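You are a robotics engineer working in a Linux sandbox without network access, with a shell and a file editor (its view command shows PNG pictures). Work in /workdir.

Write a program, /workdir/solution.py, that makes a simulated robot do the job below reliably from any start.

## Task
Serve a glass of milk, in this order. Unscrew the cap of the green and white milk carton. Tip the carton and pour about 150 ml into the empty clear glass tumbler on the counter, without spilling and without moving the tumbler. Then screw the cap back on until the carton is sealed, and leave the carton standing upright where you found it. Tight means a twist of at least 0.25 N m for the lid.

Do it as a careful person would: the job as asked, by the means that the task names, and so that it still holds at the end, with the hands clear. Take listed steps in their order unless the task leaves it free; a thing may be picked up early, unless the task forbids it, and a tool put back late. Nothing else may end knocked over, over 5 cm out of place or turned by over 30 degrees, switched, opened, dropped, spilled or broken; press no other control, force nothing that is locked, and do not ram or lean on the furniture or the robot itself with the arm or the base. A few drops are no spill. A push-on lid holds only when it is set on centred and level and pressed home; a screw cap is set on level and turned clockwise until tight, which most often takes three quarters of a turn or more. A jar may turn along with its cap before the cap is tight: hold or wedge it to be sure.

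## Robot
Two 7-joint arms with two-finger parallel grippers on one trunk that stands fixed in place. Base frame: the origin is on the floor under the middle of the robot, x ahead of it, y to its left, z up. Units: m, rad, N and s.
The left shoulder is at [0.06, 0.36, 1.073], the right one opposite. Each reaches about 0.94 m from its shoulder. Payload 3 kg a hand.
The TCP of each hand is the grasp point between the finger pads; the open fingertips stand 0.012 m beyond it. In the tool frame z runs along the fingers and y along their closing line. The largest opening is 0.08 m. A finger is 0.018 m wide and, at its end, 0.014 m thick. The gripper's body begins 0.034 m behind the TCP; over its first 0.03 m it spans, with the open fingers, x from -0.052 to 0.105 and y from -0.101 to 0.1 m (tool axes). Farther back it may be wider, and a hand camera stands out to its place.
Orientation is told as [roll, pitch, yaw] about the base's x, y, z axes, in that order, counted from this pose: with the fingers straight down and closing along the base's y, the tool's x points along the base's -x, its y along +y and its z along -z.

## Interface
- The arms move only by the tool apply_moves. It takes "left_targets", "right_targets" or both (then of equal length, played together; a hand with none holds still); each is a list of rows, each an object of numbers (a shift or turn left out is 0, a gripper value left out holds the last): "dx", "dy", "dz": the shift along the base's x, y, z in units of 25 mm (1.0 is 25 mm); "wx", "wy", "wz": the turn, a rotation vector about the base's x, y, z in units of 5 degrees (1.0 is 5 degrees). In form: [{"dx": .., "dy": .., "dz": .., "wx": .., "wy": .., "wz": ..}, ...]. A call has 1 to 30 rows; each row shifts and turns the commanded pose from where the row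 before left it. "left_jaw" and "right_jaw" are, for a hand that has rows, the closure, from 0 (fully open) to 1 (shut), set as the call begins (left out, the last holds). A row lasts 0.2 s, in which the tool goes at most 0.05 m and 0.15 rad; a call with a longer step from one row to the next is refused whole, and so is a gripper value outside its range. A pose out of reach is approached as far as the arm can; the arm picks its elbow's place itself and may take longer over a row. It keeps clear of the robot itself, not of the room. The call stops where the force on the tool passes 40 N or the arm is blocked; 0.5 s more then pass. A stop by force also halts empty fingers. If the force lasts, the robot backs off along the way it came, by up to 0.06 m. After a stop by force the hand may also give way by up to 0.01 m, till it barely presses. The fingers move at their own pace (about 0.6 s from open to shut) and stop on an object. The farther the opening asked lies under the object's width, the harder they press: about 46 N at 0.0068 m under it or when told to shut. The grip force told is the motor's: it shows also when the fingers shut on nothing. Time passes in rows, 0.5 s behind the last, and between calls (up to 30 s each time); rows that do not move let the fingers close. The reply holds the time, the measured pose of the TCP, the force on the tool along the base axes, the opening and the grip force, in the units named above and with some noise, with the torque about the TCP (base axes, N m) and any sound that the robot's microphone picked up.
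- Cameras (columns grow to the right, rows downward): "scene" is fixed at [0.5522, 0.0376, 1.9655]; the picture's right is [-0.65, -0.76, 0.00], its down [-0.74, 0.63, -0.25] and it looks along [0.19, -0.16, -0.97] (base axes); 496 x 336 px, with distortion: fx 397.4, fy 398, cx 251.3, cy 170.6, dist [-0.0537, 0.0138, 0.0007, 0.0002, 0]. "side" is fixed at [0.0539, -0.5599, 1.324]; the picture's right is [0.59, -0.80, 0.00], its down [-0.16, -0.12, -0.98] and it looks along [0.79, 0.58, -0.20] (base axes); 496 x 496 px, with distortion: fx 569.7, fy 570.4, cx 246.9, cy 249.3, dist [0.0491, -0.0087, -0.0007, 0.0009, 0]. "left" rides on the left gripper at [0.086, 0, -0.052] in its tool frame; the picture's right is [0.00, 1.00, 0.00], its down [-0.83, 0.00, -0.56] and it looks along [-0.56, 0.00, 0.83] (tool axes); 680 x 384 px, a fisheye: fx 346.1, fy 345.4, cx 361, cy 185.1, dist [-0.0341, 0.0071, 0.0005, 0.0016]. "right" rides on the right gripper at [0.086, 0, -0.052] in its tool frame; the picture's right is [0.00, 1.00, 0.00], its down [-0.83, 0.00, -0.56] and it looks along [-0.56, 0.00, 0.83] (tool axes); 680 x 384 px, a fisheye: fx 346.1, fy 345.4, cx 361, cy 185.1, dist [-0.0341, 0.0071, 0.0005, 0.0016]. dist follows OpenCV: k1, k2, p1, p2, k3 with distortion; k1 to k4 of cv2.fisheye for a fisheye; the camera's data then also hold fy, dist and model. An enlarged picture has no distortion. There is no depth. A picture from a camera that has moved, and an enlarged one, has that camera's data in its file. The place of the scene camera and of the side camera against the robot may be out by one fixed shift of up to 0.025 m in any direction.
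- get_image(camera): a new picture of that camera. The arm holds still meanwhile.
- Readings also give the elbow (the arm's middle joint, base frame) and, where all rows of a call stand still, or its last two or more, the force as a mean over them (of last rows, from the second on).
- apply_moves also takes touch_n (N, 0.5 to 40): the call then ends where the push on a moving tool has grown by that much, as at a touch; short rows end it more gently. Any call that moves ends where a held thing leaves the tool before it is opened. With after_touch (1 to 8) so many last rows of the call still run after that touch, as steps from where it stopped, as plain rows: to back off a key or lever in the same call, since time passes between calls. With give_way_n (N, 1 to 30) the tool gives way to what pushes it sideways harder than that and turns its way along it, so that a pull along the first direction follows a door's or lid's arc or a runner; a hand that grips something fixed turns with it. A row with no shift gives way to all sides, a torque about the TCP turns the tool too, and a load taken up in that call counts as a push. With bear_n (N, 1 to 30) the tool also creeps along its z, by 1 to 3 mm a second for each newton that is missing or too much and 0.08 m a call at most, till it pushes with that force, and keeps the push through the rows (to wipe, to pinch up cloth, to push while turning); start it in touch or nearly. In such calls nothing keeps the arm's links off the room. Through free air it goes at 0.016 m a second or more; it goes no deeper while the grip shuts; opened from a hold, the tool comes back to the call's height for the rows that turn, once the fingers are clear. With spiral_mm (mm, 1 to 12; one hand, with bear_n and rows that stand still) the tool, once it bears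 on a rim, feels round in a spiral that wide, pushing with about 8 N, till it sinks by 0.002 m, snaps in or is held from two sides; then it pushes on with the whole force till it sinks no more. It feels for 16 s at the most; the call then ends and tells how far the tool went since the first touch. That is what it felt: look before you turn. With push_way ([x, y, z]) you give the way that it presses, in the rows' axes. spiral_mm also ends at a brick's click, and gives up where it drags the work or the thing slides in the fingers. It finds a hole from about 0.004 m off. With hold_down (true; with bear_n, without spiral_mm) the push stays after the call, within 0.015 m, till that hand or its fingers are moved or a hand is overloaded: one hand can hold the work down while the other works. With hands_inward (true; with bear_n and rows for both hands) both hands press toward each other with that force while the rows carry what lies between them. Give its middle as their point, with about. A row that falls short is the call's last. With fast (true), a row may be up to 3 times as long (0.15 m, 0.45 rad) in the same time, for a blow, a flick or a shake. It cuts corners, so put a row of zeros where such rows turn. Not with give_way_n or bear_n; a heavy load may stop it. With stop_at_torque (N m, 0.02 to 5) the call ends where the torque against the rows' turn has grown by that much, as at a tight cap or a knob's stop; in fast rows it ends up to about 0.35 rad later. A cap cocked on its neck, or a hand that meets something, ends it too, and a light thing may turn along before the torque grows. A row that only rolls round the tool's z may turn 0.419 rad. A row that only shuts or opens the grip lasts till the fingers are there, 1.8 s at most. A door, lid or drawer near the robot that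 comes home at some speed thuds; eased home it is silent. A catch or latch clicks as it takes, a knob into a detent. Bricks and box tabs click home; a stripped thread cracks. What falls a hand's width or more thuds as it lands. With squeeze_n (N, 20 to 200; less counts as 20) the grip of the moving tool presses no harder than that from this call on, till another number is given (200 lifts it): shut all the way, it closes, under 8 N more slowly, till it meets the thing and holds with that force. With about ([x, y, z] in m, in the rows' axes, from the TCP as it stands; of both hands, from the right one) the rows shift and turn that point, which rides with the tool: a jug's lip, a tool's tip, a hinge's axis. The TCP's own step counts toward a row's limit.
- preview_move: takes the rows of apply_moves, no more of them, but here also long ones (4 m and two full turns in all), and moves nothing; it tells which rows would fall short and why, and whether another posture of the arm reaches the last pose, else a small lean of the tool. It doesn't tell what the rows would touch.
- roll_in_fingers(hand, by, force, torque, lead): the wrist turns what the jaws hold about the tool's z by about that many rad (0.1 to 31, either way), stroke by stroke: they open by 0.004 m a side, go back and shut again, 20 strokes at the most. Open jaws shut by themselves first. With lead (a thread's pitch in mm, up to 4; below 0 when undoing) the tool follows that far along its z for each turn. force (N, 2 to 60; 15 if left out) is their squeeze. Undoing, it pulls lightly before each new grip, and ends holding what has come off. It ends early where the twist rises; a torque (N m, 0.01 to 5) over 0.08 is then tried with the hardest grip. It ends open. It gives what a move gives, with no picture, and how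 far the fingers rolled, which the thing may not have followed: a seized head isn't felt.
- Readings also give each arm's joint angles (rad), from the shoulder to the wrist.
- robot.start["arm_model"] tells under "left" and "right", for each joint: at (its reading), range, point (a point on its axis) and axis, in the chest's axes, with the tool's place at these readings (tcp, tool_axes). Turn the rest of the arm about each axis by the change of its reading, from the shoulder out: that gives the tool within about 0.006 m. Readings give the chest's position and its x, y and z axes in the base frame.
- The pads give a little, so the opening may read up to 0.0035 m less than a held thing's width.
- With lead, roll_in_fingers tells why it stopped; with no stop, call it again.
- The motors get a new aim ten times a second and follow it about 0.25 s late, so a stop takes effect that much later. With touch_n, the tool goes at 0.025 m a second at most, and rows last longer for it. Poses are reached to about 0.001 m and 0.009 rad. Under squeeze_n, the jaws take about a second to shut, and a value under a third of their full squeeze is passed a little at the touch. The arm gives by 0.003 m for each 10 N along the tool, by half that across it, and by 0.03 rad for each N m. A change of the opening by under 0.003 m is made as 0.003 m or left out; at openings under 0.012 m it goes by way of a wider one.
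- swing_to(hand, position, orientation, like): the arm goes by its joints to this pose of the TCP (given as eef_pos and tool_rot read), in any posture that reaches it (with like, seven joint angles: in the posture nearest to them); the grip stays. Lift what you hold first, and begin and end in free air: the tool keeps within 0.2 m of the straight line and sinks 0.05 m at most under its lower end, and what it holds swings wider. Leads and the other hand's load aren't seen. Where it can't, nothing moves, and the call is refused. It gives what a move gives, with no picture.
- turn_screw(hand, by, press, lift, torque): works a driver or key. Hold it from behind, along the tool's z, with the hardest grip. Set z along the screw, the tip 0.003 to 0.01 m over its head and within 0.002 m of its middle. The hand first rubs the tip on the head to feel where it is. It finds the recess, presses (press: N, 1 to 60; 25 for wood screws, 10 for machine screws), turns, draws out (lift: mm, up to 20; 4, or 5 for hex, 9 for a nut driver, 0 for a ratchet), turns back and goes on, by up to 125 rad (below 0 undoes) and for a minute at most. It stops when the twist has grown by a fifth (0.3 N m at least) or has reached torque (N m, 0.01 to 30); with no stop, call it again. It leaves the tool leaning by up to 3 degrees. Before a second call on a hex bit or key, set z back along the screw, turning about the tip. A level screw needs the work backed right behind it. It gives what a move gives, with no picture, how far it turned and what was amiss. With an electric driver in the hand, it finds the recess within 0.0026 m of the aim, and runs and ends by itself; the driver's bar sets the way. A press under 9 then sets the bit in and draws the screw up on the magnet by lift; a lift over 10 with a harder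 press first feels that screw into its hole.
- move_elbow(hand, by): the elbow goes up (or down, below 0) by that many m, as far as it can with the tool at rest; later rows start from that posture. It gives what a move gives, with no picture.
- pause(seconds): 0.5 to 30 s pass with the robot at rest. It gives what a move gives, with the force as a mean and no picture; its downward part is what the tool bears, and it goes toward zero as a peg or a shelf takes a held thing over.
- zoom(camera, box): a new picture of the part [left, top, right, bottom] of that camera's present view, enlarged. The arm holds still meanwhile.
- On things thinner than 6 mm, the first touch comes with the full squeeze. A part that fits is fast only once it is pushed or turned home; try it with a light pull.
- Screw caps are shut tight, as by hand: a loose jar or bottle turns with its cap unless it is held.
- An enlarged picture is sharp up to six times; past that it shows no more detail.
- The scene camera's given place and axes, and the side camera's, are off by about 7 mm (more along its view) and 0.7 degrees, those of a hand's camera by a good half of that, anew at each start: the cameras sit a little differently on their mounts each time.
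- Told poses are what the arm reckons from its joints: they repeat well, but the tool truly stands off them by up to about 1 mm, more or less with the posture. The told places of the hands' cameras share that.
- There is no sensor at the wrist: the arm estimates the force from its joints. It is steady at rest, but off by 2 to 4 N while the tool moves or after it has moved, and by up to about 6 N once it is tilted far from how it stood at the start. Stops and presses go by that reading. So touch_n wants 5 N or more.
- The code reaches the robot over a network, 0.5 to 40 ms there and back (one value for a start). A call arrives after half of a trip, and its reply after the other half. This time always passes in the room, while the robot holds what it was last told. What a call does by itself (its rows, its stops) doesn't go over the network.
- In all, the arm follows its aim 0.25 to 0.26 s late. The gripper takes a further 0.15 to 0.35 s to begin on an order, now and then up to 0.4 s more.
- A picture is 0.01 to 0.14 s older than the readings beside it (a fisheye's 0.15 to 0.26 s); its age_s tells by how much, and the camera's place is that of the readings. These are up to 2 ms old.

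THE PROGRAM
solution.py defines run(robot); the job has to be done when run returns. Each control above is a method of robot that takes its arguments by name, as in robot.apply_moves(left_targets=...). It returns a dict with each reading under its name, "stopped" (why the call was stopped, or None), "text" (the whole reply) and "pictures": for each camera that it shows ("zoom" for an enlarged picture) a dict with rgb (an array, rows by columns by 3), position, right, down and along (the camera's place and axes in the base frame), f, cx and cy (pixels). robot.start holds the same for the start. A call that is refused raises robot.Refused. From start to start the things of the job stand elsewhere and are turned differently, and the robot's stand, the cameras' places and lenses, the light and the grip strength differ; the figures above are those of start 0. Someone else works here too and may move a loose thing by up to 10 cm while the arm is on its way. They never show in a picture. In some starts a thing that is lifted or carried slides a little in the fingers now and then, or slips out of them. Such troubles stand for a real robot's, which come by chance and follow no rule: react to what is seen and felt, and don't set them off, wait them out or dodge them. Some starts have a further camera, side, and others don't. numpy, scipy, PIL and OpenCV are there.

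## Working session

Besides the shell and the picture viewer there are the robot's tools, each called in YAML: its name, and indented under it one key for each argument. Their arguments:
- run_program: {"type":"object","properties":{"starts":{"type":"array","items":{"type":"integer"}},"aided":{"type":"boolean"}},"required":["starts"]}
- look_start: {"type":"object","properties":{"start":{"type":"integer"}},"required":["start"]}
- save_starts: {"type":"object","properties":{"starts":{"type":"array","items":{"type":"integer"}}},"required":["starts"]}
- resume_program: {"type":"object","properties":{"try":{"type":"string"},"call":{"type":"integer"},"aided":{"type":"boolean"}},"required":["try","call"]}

Start 0 reads:
clock: 0.0
left_eef_pos: [0.6102, 0.2448, 1.2842]
left_tool_rot: [0.0, 0.0, 0.0]
left_contact_force: [0.0, 0.0, 0.0]
left_moment: [0.0, 0.0, 0.0]
left_width: 0.0801
left_finger_force: 0.2
left_joint angles: [0.134, 0.044, 0.075, 1.466, -0.003, 1.634, 0.208]
left_elbow: [0.154, 0.341, 1.3852]
right_eef_pos: [0.4469, -0.1894, 1.3681]
right_tool_rot: [0.0, 0.0, -0.003]
right_contact_force: [0.0, 0.0, 0.0]
right_moment: [0.0, 0.0, 0.0]
right_width: 0.0801
right_finger_force: 0.0
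right_joint angles: [0.22, -0.309, 0.147, 1.621, 0.045, 1.826, 0.375]
right_elbow: [0.0399, -0.352, 1.399]
chest position: [-0.0001, -0.0001, 1.0729]
chest axes: [[1.0, 0.0, 0.0], [0.0, 1.0, 0.0], [0.0, 0.0, 1.0]]
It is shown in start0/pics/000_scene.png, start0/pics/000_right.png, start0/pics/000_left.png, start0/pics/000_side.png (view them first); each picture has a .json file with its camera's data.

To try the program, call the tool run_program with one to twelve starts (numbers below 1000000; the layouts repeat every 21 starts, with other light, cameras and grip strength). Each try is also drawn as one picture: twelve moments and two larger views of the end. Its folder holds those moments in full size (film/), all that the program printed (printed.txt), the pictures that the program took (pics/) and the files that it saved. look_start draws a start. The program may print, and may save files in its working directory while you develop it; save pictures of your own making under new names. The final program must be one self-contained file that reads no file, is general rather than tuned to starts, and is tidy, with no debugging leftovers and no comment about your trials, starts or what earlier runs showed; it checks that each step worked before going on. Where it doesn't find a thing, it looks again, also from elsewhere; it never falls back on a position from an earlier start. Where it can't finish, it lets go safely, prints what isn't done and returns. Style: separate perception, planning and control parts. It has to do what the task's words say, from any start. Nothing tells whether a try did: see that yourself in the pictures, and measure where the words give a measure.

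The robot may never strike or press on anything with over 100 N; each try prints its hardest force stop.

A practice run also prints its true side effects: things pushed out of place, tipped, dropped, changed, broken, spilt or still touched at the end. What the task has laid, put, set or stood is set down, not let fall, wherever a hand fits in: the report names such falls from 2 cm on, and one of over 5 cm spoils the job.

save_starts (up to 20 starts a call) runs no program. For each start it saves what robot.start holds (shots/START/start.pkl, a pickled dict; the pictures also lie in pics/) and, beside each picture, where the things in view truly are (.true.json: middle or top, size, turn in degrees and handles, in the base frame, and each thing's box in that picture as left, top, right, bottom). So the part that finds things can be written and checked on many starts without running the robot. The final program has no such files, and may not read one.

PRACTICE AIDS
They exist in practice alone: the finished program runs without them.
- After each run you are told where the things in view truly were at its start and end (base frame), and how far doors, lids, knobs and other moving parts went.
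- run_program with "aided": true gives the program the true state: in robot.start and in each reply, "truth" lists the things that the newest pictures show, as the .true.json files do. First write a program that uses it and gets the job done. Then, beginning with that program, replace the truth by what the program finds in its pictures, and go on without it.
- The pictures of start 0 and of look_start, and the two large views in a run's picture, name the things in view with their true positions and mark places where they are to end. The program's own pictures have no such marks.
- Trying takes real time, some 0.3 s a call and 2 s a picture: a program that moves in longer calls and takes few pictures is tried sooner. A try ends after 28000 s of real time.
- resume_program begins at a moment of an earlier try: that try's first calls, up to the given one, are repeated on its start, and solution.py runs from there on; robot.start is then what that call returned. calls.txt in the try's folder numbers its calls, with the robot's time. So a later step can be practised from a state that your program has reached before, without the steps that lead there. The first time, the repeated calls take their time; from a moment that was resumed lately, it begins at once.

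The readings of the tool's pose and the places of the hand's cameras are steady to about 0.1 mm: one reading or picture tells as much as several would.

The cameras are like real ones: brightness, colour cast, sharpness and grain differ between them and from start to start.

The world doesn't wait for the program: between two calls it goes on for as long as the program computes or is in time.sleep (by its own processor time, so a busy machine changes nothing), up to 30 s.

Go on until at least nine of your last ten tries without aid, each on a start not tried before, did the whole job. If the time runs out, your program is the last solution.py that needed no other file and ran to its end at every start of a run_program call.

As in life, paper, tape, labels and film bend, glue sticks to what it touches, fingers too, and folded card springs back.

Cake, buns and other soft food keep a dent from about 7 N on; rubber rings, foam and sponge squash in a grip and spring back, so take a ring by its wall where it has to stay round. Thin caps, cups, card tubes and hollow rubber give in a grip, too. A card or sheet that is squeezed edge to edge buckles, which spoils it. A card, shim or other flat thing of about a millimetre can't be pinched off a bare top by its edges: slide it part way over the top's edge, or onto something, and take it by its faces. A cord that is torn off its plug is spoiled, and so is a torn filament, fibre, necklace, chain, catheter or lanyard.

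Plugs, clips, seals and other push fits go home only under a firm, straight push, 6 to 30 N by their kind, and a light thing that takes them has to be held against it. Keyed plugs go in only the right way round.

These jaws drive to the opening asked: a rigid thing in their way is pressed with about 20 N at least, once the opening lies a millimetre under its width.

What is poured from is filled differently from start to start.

```bash
cd /workdir; ls -laR . | head -50; cat start0/pics/*.json; nproc; free -g; python3 --version
```

```text
.:
total 16
drwxr-xr-x  4 agent agent 4096 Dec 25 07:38 .
drwxr-xr-x 22 root  root  4096 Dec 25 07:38 ..
drwxr-xr-x  2 agent agent 4096 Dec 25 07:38 pics
drwxr-xr-x  3 agent agent 4096 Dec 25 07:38 start0

./pics:
total 8
drwxr-xr-x 2 agent agent 4096 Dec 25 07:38 .
drwxr-xr-x 4 agent agent 4096 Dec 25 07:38 ..

./start0:
total 12
drwxr-xr-x 3 agent agent 4096 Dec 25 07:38 .
drwxr-xr-x 4 agent agent 4096 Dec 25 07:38 ..
drwxr-xr-x 2 agent agent 4096 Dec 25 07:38 pics

./start0/pics:
total 1328
drwxr-xr-x 2 agent agent   4096 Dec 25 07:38 .
drwxr-xr-x 3 agent agent   4096 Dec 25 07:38 ..
-rw-r--r-- 1 agent agent    268 Jan  1  1970 000_left.json
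-rw-r--r-- 1 agent agent 369263 Jan  1  1970 000_left.png
-rw-r--r-- 1 agent agent    273 Jan  1  1970 000_right.json
-rw-r--r-- 1 agent agent 320125 Jan  1  1970 000_right.png
-rw-r--r-- 1 agent agent    273 Jan  1  1970 000_scene.json
-rw-r--r-- 1 agent agent 282412 Jan  1  1970 000_scene.png
-rw-r--r-- 1 agent agent    272 Jan  1  1970 000_side.json
-rw-r--r-- 1 agent agent 352843 Jan  1  1970 000_side.png
{"position": [0.5234, 0.246, 1.337], "right": [-0.0007, 1.0, -0.0005], "down": [0.8274, 0.0009, 0.5616], "along": [0.5616, -0.0, -0.8274], "f": 346.1, "cx": 361.0, "cy": 185.1, "fy": 345.4, "dist": [-0.0341, 0.0071, 0.0005, 0.0016], "model": "fisheye", "age_s": 0.215}{"position": [0.3606, -0.1891, 1.4204], "right": [0.0017, 1.0, 0.0001], "down": [0.8277, -0.0015, 0.5611], "along": [0.5611, -0.0009, -0.8277], "f": 346.1, "cx": 361.0, "cy": 185.1, "fy": 345.4, "dist": [-0.0341, 0.0071, 0.0005, 0.0016], "model": "fisheye", "age_s": 0.255}{"position": [0.5522, 0.0376, 1.9655], "right": [-0.6486, -0.7612, 0.0], "down": [-0.737, 0.628, -0.25], "along": [0.1903, -0.1621, -0.9683], "f": 397.4, "cx": 251.3, "cy": 170.6, "fy": 398.0, "dist": [-0.0537, 0.0138, 0.0007, 0.0002, 0], "model": "radial", "age_s": 0.033}{"position": [0.0539, -0.5599, 1.324], "right": [0.5935, -0.8049, 0.0], "down": [-0.16, -0.118, -0.98], "along": [0.7888, 0.5816, -0.1988], "f": 569.7, "cx": 246.9, "cy": 249.3, "fy": 570.4, "dist": [0.0491, -0.0087, -0.0007, 0.0009, 0], "model": "radial", "age_s": 0.057}2
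               total        used        free      shared  buff/cache   available
Mem:               3           0           3           0           0           3
Swap:              0           0           0
Python 3.13.15
```

View /workdir/start0/pics/000_scene.png

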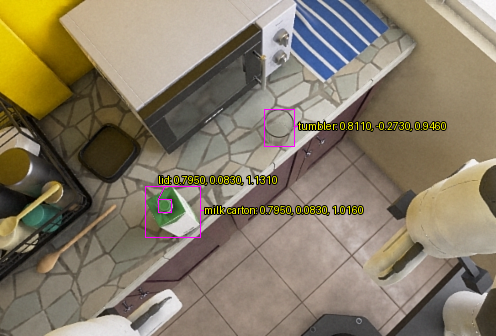

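View /workdir/start0/pics/000_side.png

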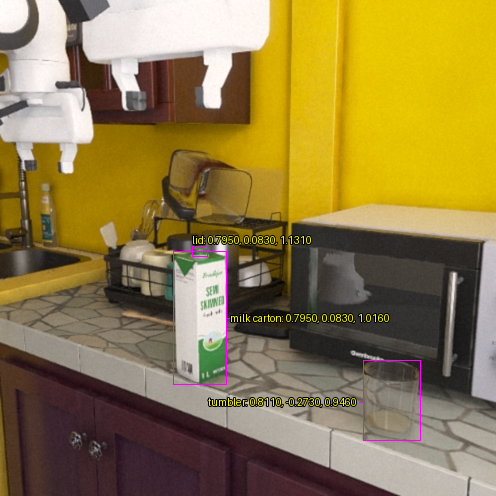

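View /workdir/start0/pics/000_left.png

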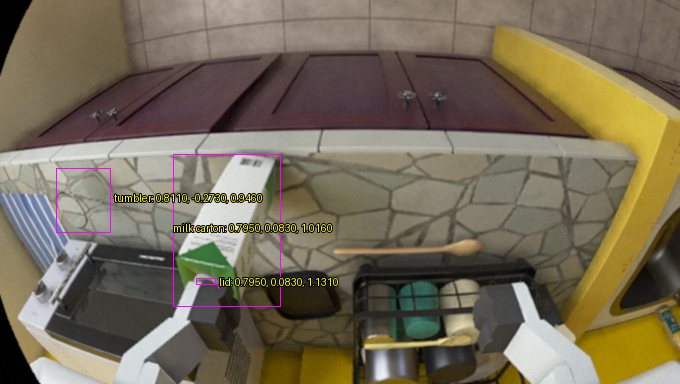

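View /workdir/start0/pics/000_right.png

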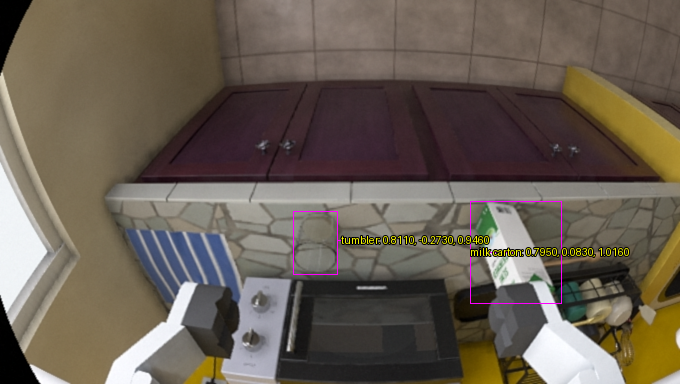

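save_starts:
  starts: [0,1,2,3,4,5,6,7,8,9,10,11,12,13,14,15,16,17,18,19]

```text
shots/0: start.pkl, pics/000_scene.true.json, pics/000_right.true.json, pics/000_left.true.json, pics/000_side.true.json
shots/1: start.pkl, pics/000_scene.true.json, pics/000_right.true.json, pics/000_left.true.json, pics/000_side.true.json
shots/2: start.pkl, pics/000_scene.true.json, pics/000_right.true.json, pics/000_left.true.json, pics/000_side.true.json
shots/3: start.pkl, pics/000_scene.true.json, pics/000_right.true.json, pics/000_left.true.json, pics/000_side.true.json
shots/4: start.pkl, pics/000_scene.true.json, pics/000_right.true.json, pics/000_left.true.json, pics/000_side.true.json
shots/5: start.pkl, pics/000_scene.true.json, pics/000_right.true.json, pics/000_left.true.json, pics/000_side.true.json
shots/6: start.pkl, pics/000_scene.true.json, pics/000_right.true.json, pics/000_left.true.json, pics/000_side.true.json
shots/7: start.pkl, pics/000_scene.true.json, pics/000_right.true.json, pics/000_left.true.json, pics/000_side.true.json
shots/8: start.pkl, pics/000_scene.true.json, pics/000_right.true.json, pics/000_left.true.json, pics/000_side.true.json
shots/9: start.pkl, pics/000_scene.true.json, pics/000_right.true.json, pics/000_left.true.json, pics/000_side.true.json
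shots/10: start.pkl, pics/000_scene.true.json, pics/000_right.true.json, pics/000_left.true.json, pics/000_side.true.json
shots/11: start.pkl, pics/000_scene.true.json, pics/000_right.true.json, pics/000_left.true.json, pics/000_side.true.json
shots/12: start.pkl, pics/000_scene.true.json, pics/000_right.true.json, pics/000_left.true.json, pics/000_side.true.json
shots/13: start.pkl, pics/000_scene.true.json, pics/000_right.true.json, pics/000_left.true.json, pics/000_side.true.json
shots/14: start.pkl, pics/000_scene.true.json, pics/000_right.true.json, pics/000_left.true.json, pics/000_side.true.json
shots/15: start.pkl, pics/000_scene.true.json, pics/000_right.true.json, pics/000_left.true.json, pics/000_side.true.json
shots/16: start.pkl, pics/000_scene.true.json, pics/000_right.true.json, pics/000_left.true.json, pics/000_side.true.json
shots/17: start.pkl, pics/000_scene.true.json, pics/000_right.true.json, pics/000_left.true.json, pics/000_side.true.json
shots/18: start.pkl, pics/000_scene.true.json, pics/000_right.true.json, pics/000_left.true.json, pics/000_side.true.json
shots/19: start.pkl, pics/000_scene.true.json, pics/000_right.true.json, pics/000_left.true.json, pics/000_side.true.json
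```

```bash
cd /workdir; ls shots/0 shots/0/pics; cat shots/0/pics/000_scene.true.json; echo; python3 -c "
import pickle
d=pickle.load(open('shots/0/start.pkl','rb'))
for k,v in d.items():
    if k=='pictures':
        for c,p in v.items(): print(c,{a:(b if a!='rgb' else b.shape) for a,b in p.items()})
    else: print(k,':',v)
"; pip list 2>/dev/null
```

```text
shots/0:
pics
start.pkl

shots/0/pics:
000_left.json
000_left.png
000_left.true.json
000_right.json
000_right.png
000_right.true.json
000_scene.json
000_scene.png
000_scene.true.json
000_side.json
000_side.png
000_side.true.json
{"time_s": 0.0, "things": [{"name": "milk carton", "centre": [0.795, 0.083, 1.016], "size": [0.069, 0.069, 0.233], "yaw": -10.0, "tilt": 0, "foot_top_z": [0.9, 1.133], "box": [145, 186, 200, 237]}, {"name": "tumbler", "centre": [0.811, -0.273, 0.946], "size": [0.08, 0.078, 0.092], "yaw": 152.0, "tilt": 0, "foot_top_z": [0.9, 0.992], "box": [264, 109, 294, 146]}, {"name": "lid", "centre": [0.795, 0.083, 1.131], "size": [0.027, 0.027, 0.011], "yaw": -10.0, "tilt": 0, "foot_top_z": [1.125, 1.136], "box": [158, 199, 171, 212]}]}
stopped : None
text : clock: 0.0
left_eef_pos: [0.6102, 0.2448, 1.2842]
left_tool_rot: [0.0, 0.0, 0.0]
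left_contact_force: [0.0, 0.0, 0.0]
left_moment: [0.0, 0.0, 0.0]
left_width: 0.0801
left_finger_force: 0.2
left_joint angles: [0.134, 0.044, 0.075, 1.466, -0.003, 1.634, 0.208]
left_elbow: [0.154, 0.341, 1.3852]
right_eef_pos: [0.4469, -0.1894, 1.3681]
right_tool_rot: [0.0, 0.0, -0.003]
right_contact_force: [0.0, 0.0, 0.0]
right_moment: [0.0, 0.0, 0.0]
right_width: 0.0801
right_finger_force: 0.0
right_joint angles: [0.22, -0.309, 0.147, 1.621, 0.045, 1.826, 0.375]
right_elbow: [0.0399, -0.352, 1.399]
chest position: [-0.0001, -0.0001, 1.0729]
chest axes: [[1.0, 0.0, 0.0], [0.0, 1.0, 0.0], [0.0, 0.0, 1.0]]
clock : 0.0
left_eef_pos : [0.6102, 0.2448, 1.2842]
left_tool_rot : [0.0, 0.0, 0.0]
left_contact_force : [0.0, 0.0, 0.0]
left_moment : [0.0, 0.0, 0.0]
left_width : 0.0801
left_finger_force : 0.2
left_joint angles : [0.134, 0.044, 0.075, 1.466, -0.003, 1.634, 0.208]
left_elbow : [0.154, 0.341, 1.3852]
right_eef_pos : [0.4469, -0.1894, 1.3681]
right_tool_rot : [0.0, 0.0, -0.003]
right_contact_force : [0.0, 0.0, 0.0]
right_moment : [0.0, 0.0, 0.0]
right_width : 0.0801
right_finger_force : 0.0
right_joint angles : [0.22, -0.309, 0.147, 1.621, 0.045, 1.826, 0.375]
right_elbow : [0.0399, -0.352, 1.399]
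chest position : [-0.0001, -0.0001, 1.0729]
chest axes : [[1.0, 0.0, 0.0], [0.0, 1.0, 0.0], [0.0, 0.0, 1.0]]
scene {'position': array([0.5522, 0.0376, 1.9655]), 'right': array([-0.6486, -0.7612,  0.    ]), 'down': array([-0.737,  0.628, -0.25 ]), 'along': array([ 0.1903, -0.1621, -0.9683]), 'f': 397.4, 'cx': 251.3, 'cy': 170.6, 'fy': 398.0, 'dist': array([-0.0537,  0.0138,  0.0007,  0.0002,  0.    ]), 'model': 'radial', 'age_s': 0.033, 'rgb': (336, 496, 3)}
right {'position': array([ 0.3606, -0.1891,  1.4204]), 'right': array([1.7e-03, 1.0e+00, 1.0e-04]), 'down': array([ 0.8277, -0.0015,  0.5611]), 'along': array([ 0.5611, -0.0009, -0.8277]), 'f': 346.1, 'cx': 361.0, 'cy': 185.1, 'fy': 345.4, 'dist': array([-0.0341,  0.0071,  0.0005,  0.0016]), 'model': 'fisheye', 'age_s': 0.255, 'rgb': (384, 680, 3)}
left {'position': array([0.5234, 0.246 , 1.337 ]), 'right': array([-7.e-04,  1.e+00, -5.e-04]), 'down': array([0.8274, 0.0009, 0.5616]), 'along': array([ 0.5616, -0.    , -0.8274]), 'f': 346.1, 'cx': 361.0, 'cy': 185.1, 'fy': 345.4, 'dist': array([-0.0341,  0.0071,  0.0005,  0.0016]), 'model': 'fisheye', 'age_s': 0.215, 'rgb': (384, 680, 3)}
side {'position': array([ 0.0539, -0.5599,  1.324 ]), 'right': array([ 0.5935, -0.8049,  0.    ]), 'down': array([-0.16 , -0.118, -0.98 ]), 'along': array([ 0.7888,  0.5816, -0.1988]), 'f': 569.7, 'cx': 246.9, 'cy': 249.3, 'fy': 570.4, 'dist': array([ 0.0491, -0.0087, -0.0007,  0.0009,  0.    ]), 'model': 'radial', 'age_s': 0.057, 'rgb': (496, 496, 3)}
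arm_model : {'left': {'at': [0.13369, 0.04276, 0.07487, 1.4659, -0.00297, 1.6331, 0.20769], 'range': [[-2.86234, 2.86234], [-1.72788, 1.72788], [-2.86234, 2.86234], [0.10472, 3.03687], [-2.86234, 2.86234], [-0.57596, 3.12414], [-3.64774, 2.07694]], 'point': [[0.06, 0.36, 0.0], [0.06, 0.36, 0.0], [0.0734, 0.3582, 0.3157], [0.154, 0.3411, 0.3122], [0.524, 0.2632, 0.4184], [0.524, 0.2632, 0.4184], [0.6101, 0.245, 0.3114]], 'axis': [[0.0, 0.0, -1.0], [0.1332, 0.9911, 0.0], [-0.0424, 0.0057, -0.9991], [0.2069, 0.9784, -0.0032], [-0.9765, 0.2063, -0.0622], [0.2067, 0.9784, -0.0002], [0.0002, 0.0002, 1.0]], 'slides': [False, False, False, False, False, False, False], 'tcp': [0.6101, 0.245, 0.2114], 'tool_axes': [[-1.0, 0.0006, 0.0002], [0.0006, 1.0, -0.0002], [-0.0002, -0.0002, -1.0]]}, 'right': {'at': [0.22026, -0.30857, 0.14661, 1.62124, 0.0459, 1.82614, 0.37472], 'range': [[-2.86234, 2.86234], [-1.72788, 1.72788], [-2.86234, 2.86234], [0.10472, 3.03687], [-2.86234, 2.86234], [-0.57596, 3.12414], [-3.64774, 2.07694]], 'point': [[0.06, -0.36, 0.0], [0.06, -0.36, 0.0], [-0.0336, -0.381, 0.3011], [0.0396, -0.3522, 0.3259], [0.3651, -0.2213, 0.5024], [0.3651, -0.2213, 0.5024], [0.4471, -0.1893, 0.3953]], 'axis': [[0.0, 0.0, 1.0], [-0.2185, 0.9758, 0.0], [-0.2963, -0.0664, 0.9528], [-0.3521, 0.9349, -0.0444], [0.9017, 0.3515, 0.252], [-0.3632, 0.9317, 0.0001], [-0.0005, -0.0001, -1.0]], 'slides': [False, False, False, False, False, False, False], 'tcp': [0.447, -0.1893, 0.2953], 'tool_axes': [[-1.0, 0.003, 0.0005], [0.003, 1.0, -0.0001], [-0.0005, -0.0001, -1.0]]}}
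```

save_starts:
  starts: [20,21,22,23,24,25,26,27,28,29,30,31,32,33,34,35,36,37,38,39]

```text
shots/20: start.pkl, pics/000_scene.true.json, pics/000_right.true.json, pics/000_left.true.json, pics/000_side.true.json
shots/21: start.pkl, pics/000_scene.true.json, pics/000_right.true.json, pics/000_left.true.json
shots/22: start.pkl, pics/000_scene.true.json, pics/000_right.true.json, pics/000_left.true.json, pics/000_side.true.json
shots/23: start.pkl, pics/000_scene.true.json, pics/000_right.true.json, pics/000_left.true.json, pics/000_side.true.json
shots/24: start.pkl, pics/000_scene.true.json, pics/000_right.true.json, pics/000_left.true.json, pics/000_side.true.json
shots/25: start.pkl, pics/000_scene.true.json, pics/000_right.true.json, pics/000_left.true.json, pics/000_side.true.json
shots/26: start.pkl, pics/000_scene.true.json, pics/000_right.true.json, pics/000_left.true.json, pics/000_side.true.json
shots/27: start.pkl, pics/000_scene.true.json, pics/000_right.true.json, pics/000_left.true.json, pics/000_side.true.json
shots/28: start.pkl, pics/000_scene.true.json, pics/000_right.true.json, pics/000_left.true.json, pics/000_side.true.json
shots/29: start.pkl, pics/000_scene.true.json, pics/000_right.true.json, pics/000_left.true.json, pics/000_side.true.json
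shots/30: start.pkl, pics/000_scene.true.json, pics/000_right.true.json, pics/000_left.true.json, pics/000_side.true.json
shots/31: start.pkl, pics/000_scene.true.json, pics/000_right.true.json, pics/000_left.true.json, pics/000_side.true.json
shots/32: start.pkl, pics/000_scene.true.json, pics/000_right.true.json, pics/000_left.true.json, pics/000_side.true.json
shots/33: start.pkl, pics/000_scene.true.json, pics/000_right.true.json, pics/000_left.true.json, pics/000_side.true.json
shots/34: start.pkl, pics/000_scene.true.json, pics/000_right.true.json, pics/000_left.true.json, pics/000_side.true.json
shots/35: start.pkl, pics/000_scene.true.json, pics/000_right.true.json, pics/000_left.true.json, pics/000_side.true.json
shots/36: start.pkl, pics/000_scene.true.json, pics/000_right.true.json, pics/000_left.true.json, pics/000_side.true.json
shots/37: start.pkl, pics/000_scene.true.json, pics/000_right.true.json, pics/000_left.true.json, pics/000_side.true.json
shots/38: start.pkl, pics/000_scene.true.json, pics/000_right.true.json, pics/000_left.true.json, pics/000_side.true.json
shots/39: start.pkl, pics/000_scene.true.json, pics/000_right.true.json, pics/000_left.true.json, pics/000_side.true.json
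```

```bash
cd /workdir; python3 -c "
import pickle,json,glob,numpy as np
np.set_printoptions(precision=3,suppress=True,linewidth=200)
for s in range(40):
    d=pickle.load(open(f'shots/{s}/start.pkl','rb'))
    th={}
    for f in glob.glob(f'shots/{s}/pics/*.true.json'):
        for t in json.load(open(f))['things']: th[t['name']]=t
    print(s,[(n[:4],t['centre'],t['size'],t['yaw']) for n,t in sorted(th.items())])
    print('    ',d['left_eef_pos'],d['left_tool_rot'],d['right_eef_pos'],d['right_tool_rot'],d['chest position'],{c:(p['position'],p['rgb'].shape[:2],p['f']) for c,p in d['pictures'].items() if c in('scene','side')})
"; python3 -c "import scipy,cv2,numpy,PIL;print(scipy.__version__,cv2.__version__,numpy.__version__,PIL.__version__)"; python3 -c "import matplotlib"; python3 -c "import torch"; which gcc
```

```text
0 [('lid', [0.795, 0.083, 1.131], [0.027, 0.027, 0.011], -10.0), ('milk', [0.795, 0.083, 1.016], [0.069, 0.069, 0.233], -10.0), ('tumb', [0.811, -0.273, 0.946], [0.08, 0.078, 0.092], 152.0)]
     [0.6102, 0.2448, 1.2842] [0.0, 0.0, 0.0] [0.4469, -0.1894, 1.3681] [0.0, 0.0, -0.003] [-0.0001, -0.0001, 1.0729] {'scene': (array([0.552, 0.038, 1.966]), (336, 496), 397.4), 'side': (array([ 0.054, -0.56 ,  1.324]), (496, 496), 569.7)}
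1 [('lid', [0.739, 0.147, 1.131], [0.027, 0.027, 0.011], -105.0), ('milk', [0.739, 0.147, 1.016], [0.069, 0.069, 0.233], -105.0), ('tumb', [0.734, -0.162, 0.946], [0.08, 0.078, 0.092], -100.0)]
     [0.507, 0.3191, 1.3324] [0.0, 0.0, 0.0] [0.5049, -0.1232, 1.3548] [0.0, 0.002, -0.002] [-0.0002, -0.0, 1.0731] {'scene': (array([0.712, 0.075, 1.925]), (336, 496), 427.4), 'side': (array([0.349, 0.729, 1.391]), (496, 496), 656.1)}
2 [('lid', [0.743, -0.019, 1.131], [0.027, 0.027, 0.011], 15.0), ('milk', [0.743, -0.019, 1.016], [0.069, 0.069, 0.233], 15.0), ('tumb', [0.779, -0.161, 0.946], [0.08, 0.078, 0.092], -161.0)]
     [0.5874, 0.1934, 1.2863] [0.0, 0.0, 0.0] [0.4288, -0.2267, 1.3351] [0.0, 0.0, 0.002] [-0.0001, 0.0002, 1.0729] {'scene': (array([0.764, 0.236, 1.863]), (336, 496), 427.4), 'side': (array([ 0.18 , -0.598,  1.333]), (496, 496), 656.1)}
1.16.1 4.12.0 2.3.5 12.3.0Traceback (most recent call last):
  File "<string>", line 9, in <module>
    print(s,[(n[:4],t['centre'],t['size'],t['yaw']) for n,t in sorted(th.items())])
                                ~^^^^^^^^
KeyError: 'size'
Traceback (most recent call last):
  File "<string>", line 1, in <module>
    import matplotlib
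ModuleNotFoundError: No module named 'matplotlib'
Traceback (most recent call last):
  File "<string>", line 1, in <module>
    import torch
ModuleNotFoundError: No module named 'torch'
which: no gcc in (/usr/local/sbin:/usr/local/bin:/usr/sbin:/usr/bin:/sbin:/bin)
```

```bash
cd /workdir; cat shots/3/pics/*.true.json; echo; python3 -c "
import pickle,json,glob,numpy as np
np.set_printoptions(precision=3,suppress=True,linewidth=200)
for s in range(40):
    d=pickle.load(open(f'shots/{s}/start.pkl','rb'))
    th={}
    for f in glob.glob(f'shots/{s}/pics/*.true.json'):
        for t in json.load(open(f))['things']: 
            if 'size' in t or t['name'] not in th: th[t['name']]=t
    print(s,[(n[:4],t.get('centre'),t.get('size'),t.get('yaw')) for n,t in sorted(th.items())])
    print('    ',d['left_eef_pos'],d['right_eef_pos'],d['chest position'][2],{c:(p['position'].round(2).tolist(),p['rgb'].shape[:2],p['f']) for c,p in d['pictures'].items() if c in('scene','side')})
"
```

```text
{"time_s": 0.0, "things": [{"name": "milk carton", "centre": [0.843, 0.102, 1.016], "size": [0.069, 0.069, 0.233], "yaw": -129.0, "tilt": 0, "foot_top_z": [0.9, 1.133], "box": [259, 210, 334, 341]}, {"name": "tumbler", "centre": [0.856, -0.163, 0.946], "size": [0.08, 0.078, 0.092], "yaw": -151.0, "tilt": 0, "foot_top_z": [0.9, 0.992], "box": [155, 216, 207, 277]}, {"name": "lid", "centre": [0.843, 0.102, 1.131], "size": [0.027, 0.027, 0.011], "yaw": -129.0, "tilt": 0, "foot_top_z": [1.125, 1.136], "box": [284, 322, 303, 338]}, {"name": "microwave power dial", "centre": [0.95, -0.404, 1.094], "handles": [[0.95, -0.404, 1.094]], "moves": "turns", "axis": [1.0, 0.0, 0.0], "pivot": [0.964, -0.404, 1.094], "now": 180.0, "shut_open": [0.0, 180.0], "box": [81, 296, 104, 324]}]}{"time_s": 0.0, "things":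 [{"name": "milk carton", "centre": [0.843, 0.102, 1.016], "size": [0.069, 0.069, 0.233], "yaw": -129.0, "tilt": 0, "foot_top_z": [0.9, 1.133], "box": [527, 189, 641, 332]}, {"name": "tumbler", "centre": [0.856, -0.163, 0.946], "size": [0.08, 0.078, 0.092], "yaw": -151.0, "tilt": 0, "foot_top_z": [0.9, 0.992], "box": [401, 202, 458, 275]}, {"name": "lid", "centre": [0.843, 0.102, 1.131], "size": [0.027, 0.027, 0.011], "yaw": -129.0, "tilt": 0, "foot_top_z": [1.125, 1.136], "box": [604, 295, 624, 313]}, {"name": "microwave power dial", "centre": [0.95, -0.404, 1.094], "handles": [[0.95, -0.404, 1.094]], "moves": "turns", "axis": [1.0, 0.0, 0.0], "pivot": [0.964, -0.404, 1.094], "now": 180.0, "shut_open": [0.0, 180.0], "box": [258, 328, 287, 361]}]}{"time_s": 0.0, "things": [{"name": "milk carton", "centre": [0.843, 0.102, 1.016], "size": [0.069, 0.069, 0.233], "yaw": -129.0, "tilt": 0, "foot_top_z": [0.9, 1.133], "box": [289, 162, 331, 207]}, {"name": "tumbler", "centre": [0.856, -0.163, 0.946], "size": [0.08, 0.078, 0.092], "yaw": -151.0, "tilt": 0, "foot_top_z": [0.9, 0.992], "box": [256, 257, 284, 287]}, {"name": "lid", "centre": [0.843, 0.102, 1.131], "size": [0.027, 0.027, 0.011], "yaw": -129.0, "tilt": 0, "foot_top_z": [1.125, 1.136], "box": [309, 171, 320, 183]}, {"name": "microwave power dial", "centre": [0.95, -0.404, 1.094], "handles": [[0.95, -0.404, 1.094]], "moves": "turns", "axis": [1.0, 0.0, 0.0], "pivot": [0.964, -0.404, 1.094], "now": 180.0, "shut_open": [0.0, 180.0]}]}{"time_s": 0.0, "things": [{"name": "milk carton", "centre": [0.843, 0.102, 1.016], "size": [0.069, 0.069, 0.233], "yaw": -129.0, "tilt": 0, "foot_top_z": [0.9, 1.133], "box": [40, 315, 116, 500]}, {"name": "tumbler", "centre": [0.856, -0.163, 0.946], "size": [0.08, 0.078, 0.092], "yaw": -151.0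, "tilt": 0, "foot_top_z": [0.9, 0.992], "box": [192, 339, 244, 415]}, {"name": "lid", "centre": [0.843, 0.102, 1.131], "size": [0.027, 0.027, 0.011], "yaw": -129.0, "tilt": 0, "foot_top_z": [1.125, 1.136], "box": [62, 312, 87, 330]}, {"name": "microwave power dial", "centre": [0.95, -0.404, 1.094], "handles": [[0.95, -0.404, 1.094]], "moves": "turns", "axis": [1.0, 0.0, 0.0], "pivot": [0.964, -0.404, 1.094], "now": 180.0, "shut_open": [0.0, 180.0], "box": [252, 229, 273, 253]}]}
0 [('lid', [0.795, 0.083, 1.131], [0.027, 0.027, 0.011], -10.0), ('milk', [0.795, 0.083, 1.016], [0.069, 0.069, 0.233], -10.0), ('tumb', [0.811, -0.273, 0.946], [0.08, 0.078, 0.092], 152.0)]
     [0.6102, 0.2448, 1.2842] [0.4469, -0.1894, 1.3681] 1.0729 {'scene': ([0.55, 0.04, 1.97], (336, 496), 397.4), 'side': ([0.05, -0.56, 1.32], (496, 496), 569.7)}
1 [('lid', [0.739, 0.147, 1.131], [0.027, 0.027, 0.011], -105.0), ('milk', [0.739, 0.147, 1.016], [0.069, 0.069, 0.233], -105.0), ('tumb', [0.734, -0.162, 0.946], [0.08, 0.078, 0.092], -100.0)]
     [0.507, 0.3191, 1.3324] [0.5049, -0.1232, 1.3548] 1.0731 {'scene': ([0.71, 0.07, 1.93], (336, 496), 427.4), 'side': ([0.35, 0.73, 1.39], (496, 496), 656.1)}
2 [('lid', [0.743, -0.019, 1.131], [0.027, 0.027, 0.011], 15.0), ('milk', [0.743, -0.019, 1.016], [0.069, 0.069, 0.233], 15.0), ('tumb', [0.779, -0.161, 0.946], [0.08, 0.078, 0.092], -161.0)]
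     [0.5874, 0.1934, 1.2863] [0.4288, -0.2267, 1.3351] 1.0729 {'scene': ([0.76, 0.24, 1.86], (336, 496), 427.4), 'side': ([0.18, -0.6, 1.33], (496, 496), 656.1)}
3 [('lid', [0.843, 0.102, 1.131], [0.027, 0.027, 0.011], -129.0), ('micr', [0.95, -0.404, 1.094], None, None), ('milk', [0.843, 0.102, 1.016], [0.069, 0.069, 0.233], -129.0), ('tumb', [0.856, -0.163, 0.946], [0.08, 0.078, 0.092], -151.0)]
     [0.4924, 0.1987, 1.3458] [0.572, -0.2719, 1.2921] 1.0729 {'scene': ([0.8, -0.15, 1.93], (336, 496), 321.3), 'side': ([0.24, 0.53, 1.42], (496, 496), 656.1)}
4 [('lid', [0.823, -0.092, 1.131], [0.027, 0.027, 0.011], 81.0), ('micr', [0.878, -0.174, 1.041], None, None), ('micr', [0.85, -0.404, 1.094], None, None), ('micr', [0.85, -0.404, 0.997], None, None), ('milk', [0.823, -0.092, 1.016], [0.069, 0.069, 0.233], 81.0), ('tumb', [0.691, -0.015, 0.946], [0.08, 0.078, 0.092], 76.0)]
     [0.5013, 0.1369, 1.3339] [0.5925, -0.2831, 1.3279] 1.073 {'scene': ([0.75, -0.05, 1.88], (336, 496), 405.0), 'side': ([0.57, 0.61, 1.39], (496, 496), 635.9)}
5 [('lid', [0.809, 0.068, 1.131], [0.027, 0.027, 0.011], -107.0), ('milk', [0.809, 0.068, 1.016], [0.069, 0.069, 0.233], -107.0), ('tumb', [0.779, -0.157, 0.946], [0.08, 0.078, 0.092], 60.0)]
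     [0.5286, 0.1913, 1.2808] [0.541, -0.2348, 1.3497] 1.073 {'scene': ([0.8, 0.15, 1.87], (336, 496), 383.4), 'side': ([0.27, 0.53, 1.4], (496, 496), 656.1)}
6 [('milk', [0.928, 0.106, 1.016], [0.069, 0.069, 0.233], -171.0), ('tumb', [0.918, -0.121, 0.946], [0.08, 0.078, 0.092], -162.0)]
     [0.5199, 0.3205, 1.3103] [0.5902, -0.1658, 1.2811] 1.073 {'scene': ([0.8, -0.19, 1.91], (336, 496), 427.4), 'side': ([0.32, 0.73, 1.31], (496, 496), 656.1)}
7 [('lid', [0.819, 0.094, 1.131], [0.027, 0.027, 0.011], 69.0), ('milk', [0.819, 0.094, 1.016], [0.069, 0.069, 0.233], 69.0), ('tumb', [0.81, -0.198, 0.946], [0.08, 0.078, 0.092], -62.0)]
     [0.5106, 0.2447, 1.3699] [0.4788, -0.1855, 1.2981] 1.0729 {'scene': ([0.8, -0.0, 1.93], (336, 496), 404.7), 'side': ([0.22, 0.99, 1.43], (496, 496), 656.1)}
8 [('lid', [0.748, -0.02, 1.131], [0.027, 0.027, 0.011], 40.0), ('milk', [0.748, -0.02, 1.016], [0.069, 0.069, 0.233], 40.0), ('tumb', [0.691, -0.211, 0.946], [0.08, 0.078, 0.092], 178.0)]
     [0.4635, 0.1457, 1.3233] [0.4555, -0.3023, 1.314] 1.0727 {'scene': ([0.76, -0.03, 1.88], (336, 496), 385.3), 'side': ([0.27, 0.89, 1.5], (496, 496), 656.1)}
9 [('lid', [0.743, -0.109, 1.131], [0.027, 0.027, 0.011], -36.0), ('micr', [0.9, -0.404, 1.094], None, None), ('milk', [0.743, -0.109, 1.016], [0.069, 0.069, 0.233], -36.0), ('tumb', [0.873, -0.241, 0.946], [0.08, 0.078, 0.092], 46.0)]
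     [0.4613, 0.1492, 1.3592] [0.5101, -0.4095, 1.3115] 1.0729 {'scene': ([0.84, -0.19, 1.98], (336, 496), 361.5), 'side': ([0.0, -0.57, 1.3], (496, 496), 543.0)}
10 [('lid', [0.846, 0.066, 1.131], [0.027, 0.027, 0.011], -100.0), ('milk', [0.846, 0.066, 1.016], [0.069, 0.069, 0.233], -100.0), ('tumb', [0.788, -0.258, 0.946], [0.08, 0.078, 0.092], -96.0)]
     [0.5105, 0.1865, 1.2951] [0.4314, -0.222, 1.3278] 1.073 {'scene': ([0.45, 0.02, 1.9], (336, 496), 427.4), 'side': ([0.18, 0.48, 1.42], (496, 496), 576.7)}
11 [('lid', [0.778, 0.069, 1.131], [0.027, 0.027, 0.011], -56.0), ('milk', [0.778, 0.069, 1.016], [0.069, 0.069, 0.233], -56.0), ('tumb', [0.774, -0.247, 0.946], [0.08, 0.078, 0.092], -137.0)]
     [0.605, 0.3169, 1.3123] [0.517, -0.2668, 1.3092] 1.073 {'scene': ([0.84, 0.2, 1.93], (336, 496), 427.4), 'side': ([0.13, -0.57, 1.31], (496, 496), 544.8)}
12 [('lid', [0.855, 0.026, 1.131], [0.027, 0.027, 0.011], -46.0), ('micr', [0.928, -0.174, 1.041], None, None), ('micr', [0.9, -0.404, 1.094], None, None), ('micr', [0.9, -0.404, 0.997], None, None), ('milk', [0.855, 0.026, 1.016], [0.069, 0.069, 0.233], -46.0), ('tumb', [0.833, -0.139, 0.946], [0.08, 0.078, 0.092], -20.0)]
     [0.5421, 0.2447, 1.3595] [0.6319, -0.2173, 1.2687] 1.073 {'scene': ([0.51, -0.01, 1.9], (336, 496), 427.4), 'side': ([0.49, -0.68, 1.4], (496, 496), 624.9)}
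13 [('gree', [0.926, 0.352, 0.987], [0.072, 0.07, 0.082], -90.0), ('lid', [0.76, 0.071, 1.131], [0.027, 0.027, 0.011], 41.0), ('milk', [0.76, 0.071, 1.016], [0.069, 0.069, 0.233], 41.0), ('stee', [0.928, 0.278, 0.999], [0.066, 0.064, 0.105], -90.0), ('tumb', [0.694, -0.189, 0.946], [0.08, 0.078, 0.092], -87.0), ('yell', [0.929, 0.344, 1.052], [0.043, 0.013, 0.18], 0.0)]
     [0.5869, 0.3196, 1.2862] [0.4553, -0.1673, 1.3636] 1.0729 {'scene': ([0.71, 0.26, 1.89], (336, 496), 427.4), 'side': ([0.17, -0.52, 1.4], (496, 496), 649.5)}
14 [('lid', [0.91, 0.067, 1.131], [0.027, 0.027, 0.011], -59.0), ('milk', [0.91, 0.067, 1.016], [0.069, 0.069, 0.233], -59.0), ('tumb', [0.873, -0.103, 0.946], [0.08, 0.078, 0.092], 155.0)]
     [0.5867, 0.2351, 1.3089] [0.487, -0.2355, 1.298] 1.073 {'scene': ([0.55, -0.09, 1.91], (336, 496), 427.4), 'side': ([0.27, -0.58, 1.4], (496, 496), 656.1)}
15 [('lid', [0.8, 0.104, 1.131], [0.027, 0.027, 0.011], 129.0), ('milk', [0.8, 0.104, 1.016], [0.069, 0.069, 0.233], 129.0), ('tumb', [0.733, -0.114, 0.946], [0.08, 0.078, 0.092], 118.0)]
     [0.4383, 0.2062, 1.3621] [0.5099, -0.1548, 1.3386] 1.0731 {'scene': ([0.7, -0.2, 1.89], (336, 496), 366.6), 'side': ([0.15, 0.58, 1.29], (496, 496), 656.1)}
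16 [('lid', [0.705, 0.04, 1.131], [0.027, 0.027, 0.011], -97.0), ('milk', [0.705, 0.04, 1.016], [0.069, 0.069, 0.233], -97.0), ('tumb', [0.748, -0.17, 0.946], [0.08, 0.078, 0.092], 108.0), ('yell', [0.929, 0.294, 1.052], [0.043, 0.013, 0.18], 0.0)]
     [0.5573, 0.228, 1.2774] [0.487, -0.2364, 1.2926] 1.073 {'scene': ([0.34, 0.01, 1.85], (336, 496), 427.4), 'side': ([0.14, 0.53, 1.34], (496, 496), 656.1)}
17 [('lid', [0.779, -0.017, 1.131], [0.027, 0.027, 0.011], -98.0), ('micr', [0.878, -0.224, 1.041], None, None), ('micr', [0.85, -0.454, 1.094], None, None), ('micr', [0.85, -0.454, 0.997], None, None), ('milk', [0.779, -0.017, 1.016], [0.069, 0.069, 0.233], -98.0), ('tumb', [0.806, -0.287, 0.946], [0.08, 0.078, 0.092], 8.0), ('yell', [0.929, 0.294, 1.052], [0.043, 0.013, 0.18], 0.0)]
     [0.5771, 0.1974, 1.2912] [0.5403, -0.3315, 1.2978] 1.073 {'scene': ([0.39, -0.15, 1.87], (336, 496), 427.4), 'side': ([0.09, -0.53, 1.32], (496, 496), 537.0)}
18 [('lid', [0.784, 0.005, 1.131], [0.027, 0.027, 0.011], 30.0), ('micr', [0.9, -0.403, 1.094], None, None), ('milk', [0.784, 0.005, 1.016], [0.069, 0.069, 0.233], 30.0), ('tumb', [0.797, -0.135, 0.946], [0.08, 0.078, 0.092], 43.0)]
     [0.4582, 0.16, 1.3693] [0.5674, -0.3054, 1.3228] 1.0732 {'scene': ([0.75, -0.12, 1.94], (336, 496), 336.3), 'side': ([0.19, -0.68, 1.33], (496, 496), 626.0)}
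19 [('lid', [0.796, 0.08, 1.131], [0.027, 0.027, 0.011], 147.0), ('micr', [0.9, -0.404, 1.094], None, None), ('milk', [0.796, 0.08, 1.016], [0.069, 0.069, 0.233], 147.0), ('tumb', [0.754, -0.062, 0.946], [0.08, 0.078, 0.092], 174.0)]
     [0.5794, 0.2627, 1.2779] [0.5403, -0.2353, 1.289] 1.0729 {'scene': ([0.81, -0.23, 1.84], (336, 496), 427.4), 'side': ([1.03, -0.57, 1.42], (496, 496), 600.2)}
20 [('lid', [0.781, 0.103, 1.131], [0.027, 0.027, 0.011], 84.0), ('milk', [0.781, 0.103, 1.016], [0.069, 0.069, 0.233], 84.0), ('tumb', [0.808, -0.237, 0.946], [0.08, 0.078, 0.092], -113.0)]
     [0.5468, 0.1965, 1.3418] [0.4601, -0.1531, 1.3653] 1.073 {'scene': ([0.48, -0.07, 1.92], (336, 496), 427.4), 'side': ([0.28, 0.6, 1.38], (496, 496), 656.1)}
21 [('lid', [0.795, 0.083, 1.131], [0.027, 0.027, 0.011], -10.0), ('micr', [0.978, -0.174, 1.041], None, None), ('micr', [0.95, -0.403, 1.094], None, None), ('milk', [0.795, 0.083, 1.016], [0.069, 0.069, 0.233], -10.0), ('tumb', [0.811, -0.273, 0.946], [0.08, 0.078, 0.092], 152.0)]
     [0.4966, 0.1548, 1.2652] [0.6162, -0.2302, 1.2704] 1.0728 {'scene': ([0.95, 0.98, 1.33], (336, 496), 427.4)}
22 [('lid', [0.739, 0.147, 1.131], [0.027, 0.027, 0.011], -105.0), ('micr', [0.928, -0.124, 1.041], None, None), ('micr', [0.9, -0.354, 1.094], None, None), ('milk', [0.739, 0.147, 1.016], [0.069, 0.069, 0.233], -105.0), ('tumb', [0.734, -0.162, 0.946], [0.08, 0.078, 0.092], -100.0)]
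     [0.5441, 0.2275, 1.2797] [0.5583, -0.1877, 1.278] 1.073 {'scene': ([0.57, -0.12, 1.88], (336, 496), 359.6), 'side': ([0.14, -0.52, 1.28], (496, 496), 627.2)}
23 [('lid', [0.743, -0.019, 1.131], [0.027, 0.027, 0.011], 15.0), ('micr', [0.928, -0.224, 1.041], None, None), ('micr', [0.9, -0.454, 1.094], None, None), ('micr', [0.9, -0.454, 0.997], None, None), ('milk', [0.743, -0.019, 1.016], [0.069, 0.069, 0.233], 15.0), ('tumb', [0.779, -0.161, 0.946], [0.08, 0.078, 0.092], -161.0)]
     [0.471, 0.1182, 1.3058] [0.5892, -0.3718, 1.2694] 1.0729 {'scene': ([0.55, 0.04, 1.89], (336, 496), 427.4), 'side': ([0.62, 0.57, 1.44], (496, 496), 656.1)}
24 [('lid', [0.843, 0.102, 1.131], [0.027, 0.027, 0.011], -129.0), ('milk', [0.843, 0.102, 1.016], [0.069, 0.069, 0.233], -129.0), ('tumb', [0.856, -0.163, 0.946], [0.08, 0.078, 0.092], -151.0)]
     [0.59, 0.3478, 1.2656] [0.5583, -0.259, 1.3034] 1.073 {'scene': ([0.95, 0.26, 1.9], (336, 496), 419.3), 'side': ([0.68, 0.83, 1.29], (496, 496), 656.1)}
25 [('lid', [0.823, -0.092, 1.131], [0.027, 0.027, 0.011], 81.0), ('micr', [0.85, -0.403, 1.094], None, None), ('milk', [0.823, -0.092, 1.016], [0.069, 0.069, 0.233], 81.0), ('tumb', [0.691, -0.015, 0.946], [0.08, 0.078, 0.092], 76.0)]
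     [0.5473, 0.2049, 1.2696] [0.5198, -0.2843, 1.2965] 1.073 {'scene': ([0.85, -0.15, 1.85], (336, 496), 375.2), 'side': ([0.79, 0.66, 1.3], (496, 496), 655.9)}
26 [('lid', [0.809, 0.068, 1.131], [0.027, 0.027, 0.011], -107.0), ('milk', [0.809, 0.068, 1.016], [0.069, 0.069, 0.233], -107.0), ('tumb', [0.779, -0.157, 0.946], [0.08, 0.078, 0.092], 60.0)]
     [0.5696, 0.2053, 1.3324] [0.4521, -0.176, 1.2973] 1.0729 {'scene': ([0.39, 0.02, 1.86], (336, 496), 427.4), 'side': ([0.18, 0.56, 1.28], (496, 496), 656.1)}
27 [('milk', [0.928, 0.106, 1.016], [0.069, 0.069, 0.233], -171.0), ('tumb', [0.918, -0.121, 0.946], [0.08, 0.078, 0.092], -162.0)]
     [0.4501, 0.1814, 1.3422] [0.5213, -0.1659, 1.3148] 1.073 {'scene': ([0.8, -0.03, 1.94], (336, 496), 332.4), 'side': ([0.24, -0.57, 1.4], (496, 496), 493.5)}
28 [('lid', [0.819, 0.094, 1.131], [0.027, 0.027, 0.011], 69.0), ('milk', [0.819, 0.094, 1.016], [0.069, 0.069, 0.233], 69.0), ('tumb', [0.81, -0.198, 0.946], [0.08, 0.078, 0.092], -62.0)]
     [0.4481, 0.1861, 1.3389] [0.5422, -0.198, 1.3517] 1.0729 {'scene': ([0.97, -0.27, 2.21], (336, 496), 417.6), 'side': ([0.1, 0.9, 1.44], (496, 496), 656.1)}
29 [('lid', [0.748, -0.02, 1.131], [0.027, 0.027, 0.011], 40.0), ('milk', [0.748, -0.02, 1.016], [0.069, 0.069, 0.233], 40.0), ('tumb', [0.691, -0.211, 0.946], [0.08, 0.078, 0.092], 178.0)]
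     [0.5314, 0.1974, 1.3359] [0.4475, -0.2741, 1.3018] 1.0732 {'scene': ([0.47, 0.05, 1.88], (336, 496), 427.4), 'side': ([0.27, -0.67, 1.33], (496, 496), 597.5)}
30 [('lid', [0.743, -0.109, 1.131], [0.027, 0.027, 0.011], -36.0), ('milk', [0.743, -0.109, 1.016], [0.069, 0.069, 0.233], -36.0), ('tumb', [0.873, -0.241, 0.946], [0.08, 0.078, 0.092], 46.0)]
     [0.4755, 0.0975, 1.265] [0.4413, -0.3501, 1.2868] 1.0728 {'scene': ([0.63, -0.4, 1.88], (336, 496), 427.4), 'side': ([0.15, -0.66, 1.31], (496, 496), 589.7)}
31 [('lid', [0.846, 0.066, 1.131], [0.027, 0.027, 0.011], -100.0), ('micr', [0.9, -0.353, 1.094], None, None), ('milk', [0.846, 0.066, 1.016], [0.069, 0.069, 0.233], -100.0), ('tumb', [0.788, -0.258, 0.946], [0.08, 0.078, 0.092], -96.0)]
     [0.5702, 0.2045, 1.3256] [0.5283, -0.2919, 1.2697] 1.0728 {'scene': ([0.86, -0.23, 1.87], (336, 496), 317.2), 'side': ([0.32, 0.58, 1.28], (496, 496), 656.1)}
32 [('lid', [0.778, 0.069, 1.131], [0.027, 0.027, 0.011], -56.0), ('milk', [0.778, 0.069, 1.016], [0.069, 0.069, 0.233], -56.0), ('tumb', [0.774, -0.247, 0.946], [0.08, 0.078, 0.092], -137.0)]
     [0.5363, 0.1898, 1.2732] [0.4439, -0.1952, 1.3417] 1.073 {'scene': ([0.69, -0.11, 1.94], (336, 496), 385.1), 'side': ([0.3, -0.71, 1.41], (496, 496), 620.5)}
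33 [('lid', [0.855, 0.026, 1.131], [0.027, 0.027, 0.011], -46.0), ('milk', [0.855, 0.026, 1.016], [0.069, 0.069, 0.233], -46.0), ('tumb', [0.833, -0.139, 0.946], [0.08, 0.078, 0.092], -20.0)]
     [0.5547, 0.1821, 1.3256] [0.55, -0.214, 1.3175] 1.073 {'scene': ([0.66, -0.3, 1.83], (336, 496), 427.4), 'side': ([0.36, -0.62, 1.33], (496, 496), 616.1)}
34 [('lid', [0.76, 0.071, 1.131], [0.027, 0.027, 0.011], 41.0), ('milk', [0.76, 0.071, 1.016], [0.069, 0.069, 0.233], 41.0), ('tumb', [0.694, -0.189, 0.946], [0.08, 0.078, 0.092], -87.0)]
     [0.5045, 0.1673, 1.3446] [0.5291, -0.206, 1.3615] 1.073 {'scene': ([0.55, -0.1, 1.87], (336, 496), 344.7), 'side': ([0.35, -0.65, 1.39], (496, 496), 567.1)}
35 [('milk', [0.91, 0.067, 1.016], [0.069, 0.069, 0.233], -59.0), ('tumb', [0.873, -0.103, 0.946], [0.08, 0.078, 0.092], 155.0)]
     [0.5339, 0.247, 1.3546] [0.5718, -0.215, 1.2989] 1.073 {'scene': ([0.51, -0.1, 1.91], (336, 496), 427.4), 'side': ([0.21, -0.54, 1.29], (496, 496), 563.1)}
36 [('lid', [0.8, 0.104, 1.131], [0.027, 0.027, 0.011], 129.0), ('micr', [0.85, -0.404, 1.094], None, None), ('milk', [0.8, 0.104, 1.016], [0.069, 0.069, 0.233], 129.0), ('tumb', [0.733, -0.114, 0.946], [0.08, 0.078, 0.092], 118.0)]
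     [0.5743, 0.3233, 1.3357] [0.5033, -0.2348, 1.3221] 1.0729 {'scene': ([0.79, -0.04, 1.93], (336, 496), 427.4), 'side': ([0.2, 1.06, 1.32], (496, 496), 656.1)}
37 [('lid', [0.705, 0.04, 1.131], [0.027, 0.027, 0.011], -96.0), ('micr', [0.878, -0.224, 1.041], None, None), ('micr', [0.85, -0.453, 1.094], None, None), ('micr', [0.85, -0.453, 0.997], None, None), ('milk', [0.705, 0.04, 1.016], [0.069, 0.069, 0.233], -96.0), ('tumb', [0.748, -0.17, 0.946], [0.08, 0.078, 0.092], 108.0)]
     [0.5207, 0.1906, 1.2976] [0.5699, -0.2581, 1.2768] 1.073 {'scene': ([0.34, -0.04, 1.83], (336, 496), 427.4), 'side': ([0.19, 0.53, 1.27], (496, 496), 656.1)}
38 [('lid', [0.779, -0.017, 1.131], [0.027, 0.027, 0.011], -98.0), ('micr', [0.85, -0.453, 1.094], None, None), ('milk', [0.779, -0.017, 1.016], [0.069, 0.069, 0.233], -98.0), ('tumb', [0.806, -0.287, 0.946], [0.08, 0.078, 0.092], 8.0)]
     [0.4759, 0.0933, 1.3584] [0.5079, -0.3052, 1.3311] 1.0731 {'scene': ([0.76, -0.17, 1.92], (336, 496), 325.7), 'side': ([0.11, -0.61, 1.35], (496, 496), 532.9)}
39 [('lid', [0.784, 0.005, 1.131], [0.027, 0.027, 0.011], 30.0), ('milk', [0.784, 0.005, 1.016], [0.069, 0.069, 0.233], 30.0), ('tumb', [0.797, -0.135, 0.946], [0.08, 0.078, 0.092], 43.0)]
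     [0.4576, 0.162, 1.356] [0.5294, -0.1913, 1.3452] 1.0731 {'scene': ([0.85, 0.2, 1.85], (336, 496), 427.4), 'side': ([0.4, -0.65, 1.46], (496, 496), 645.5)}
```

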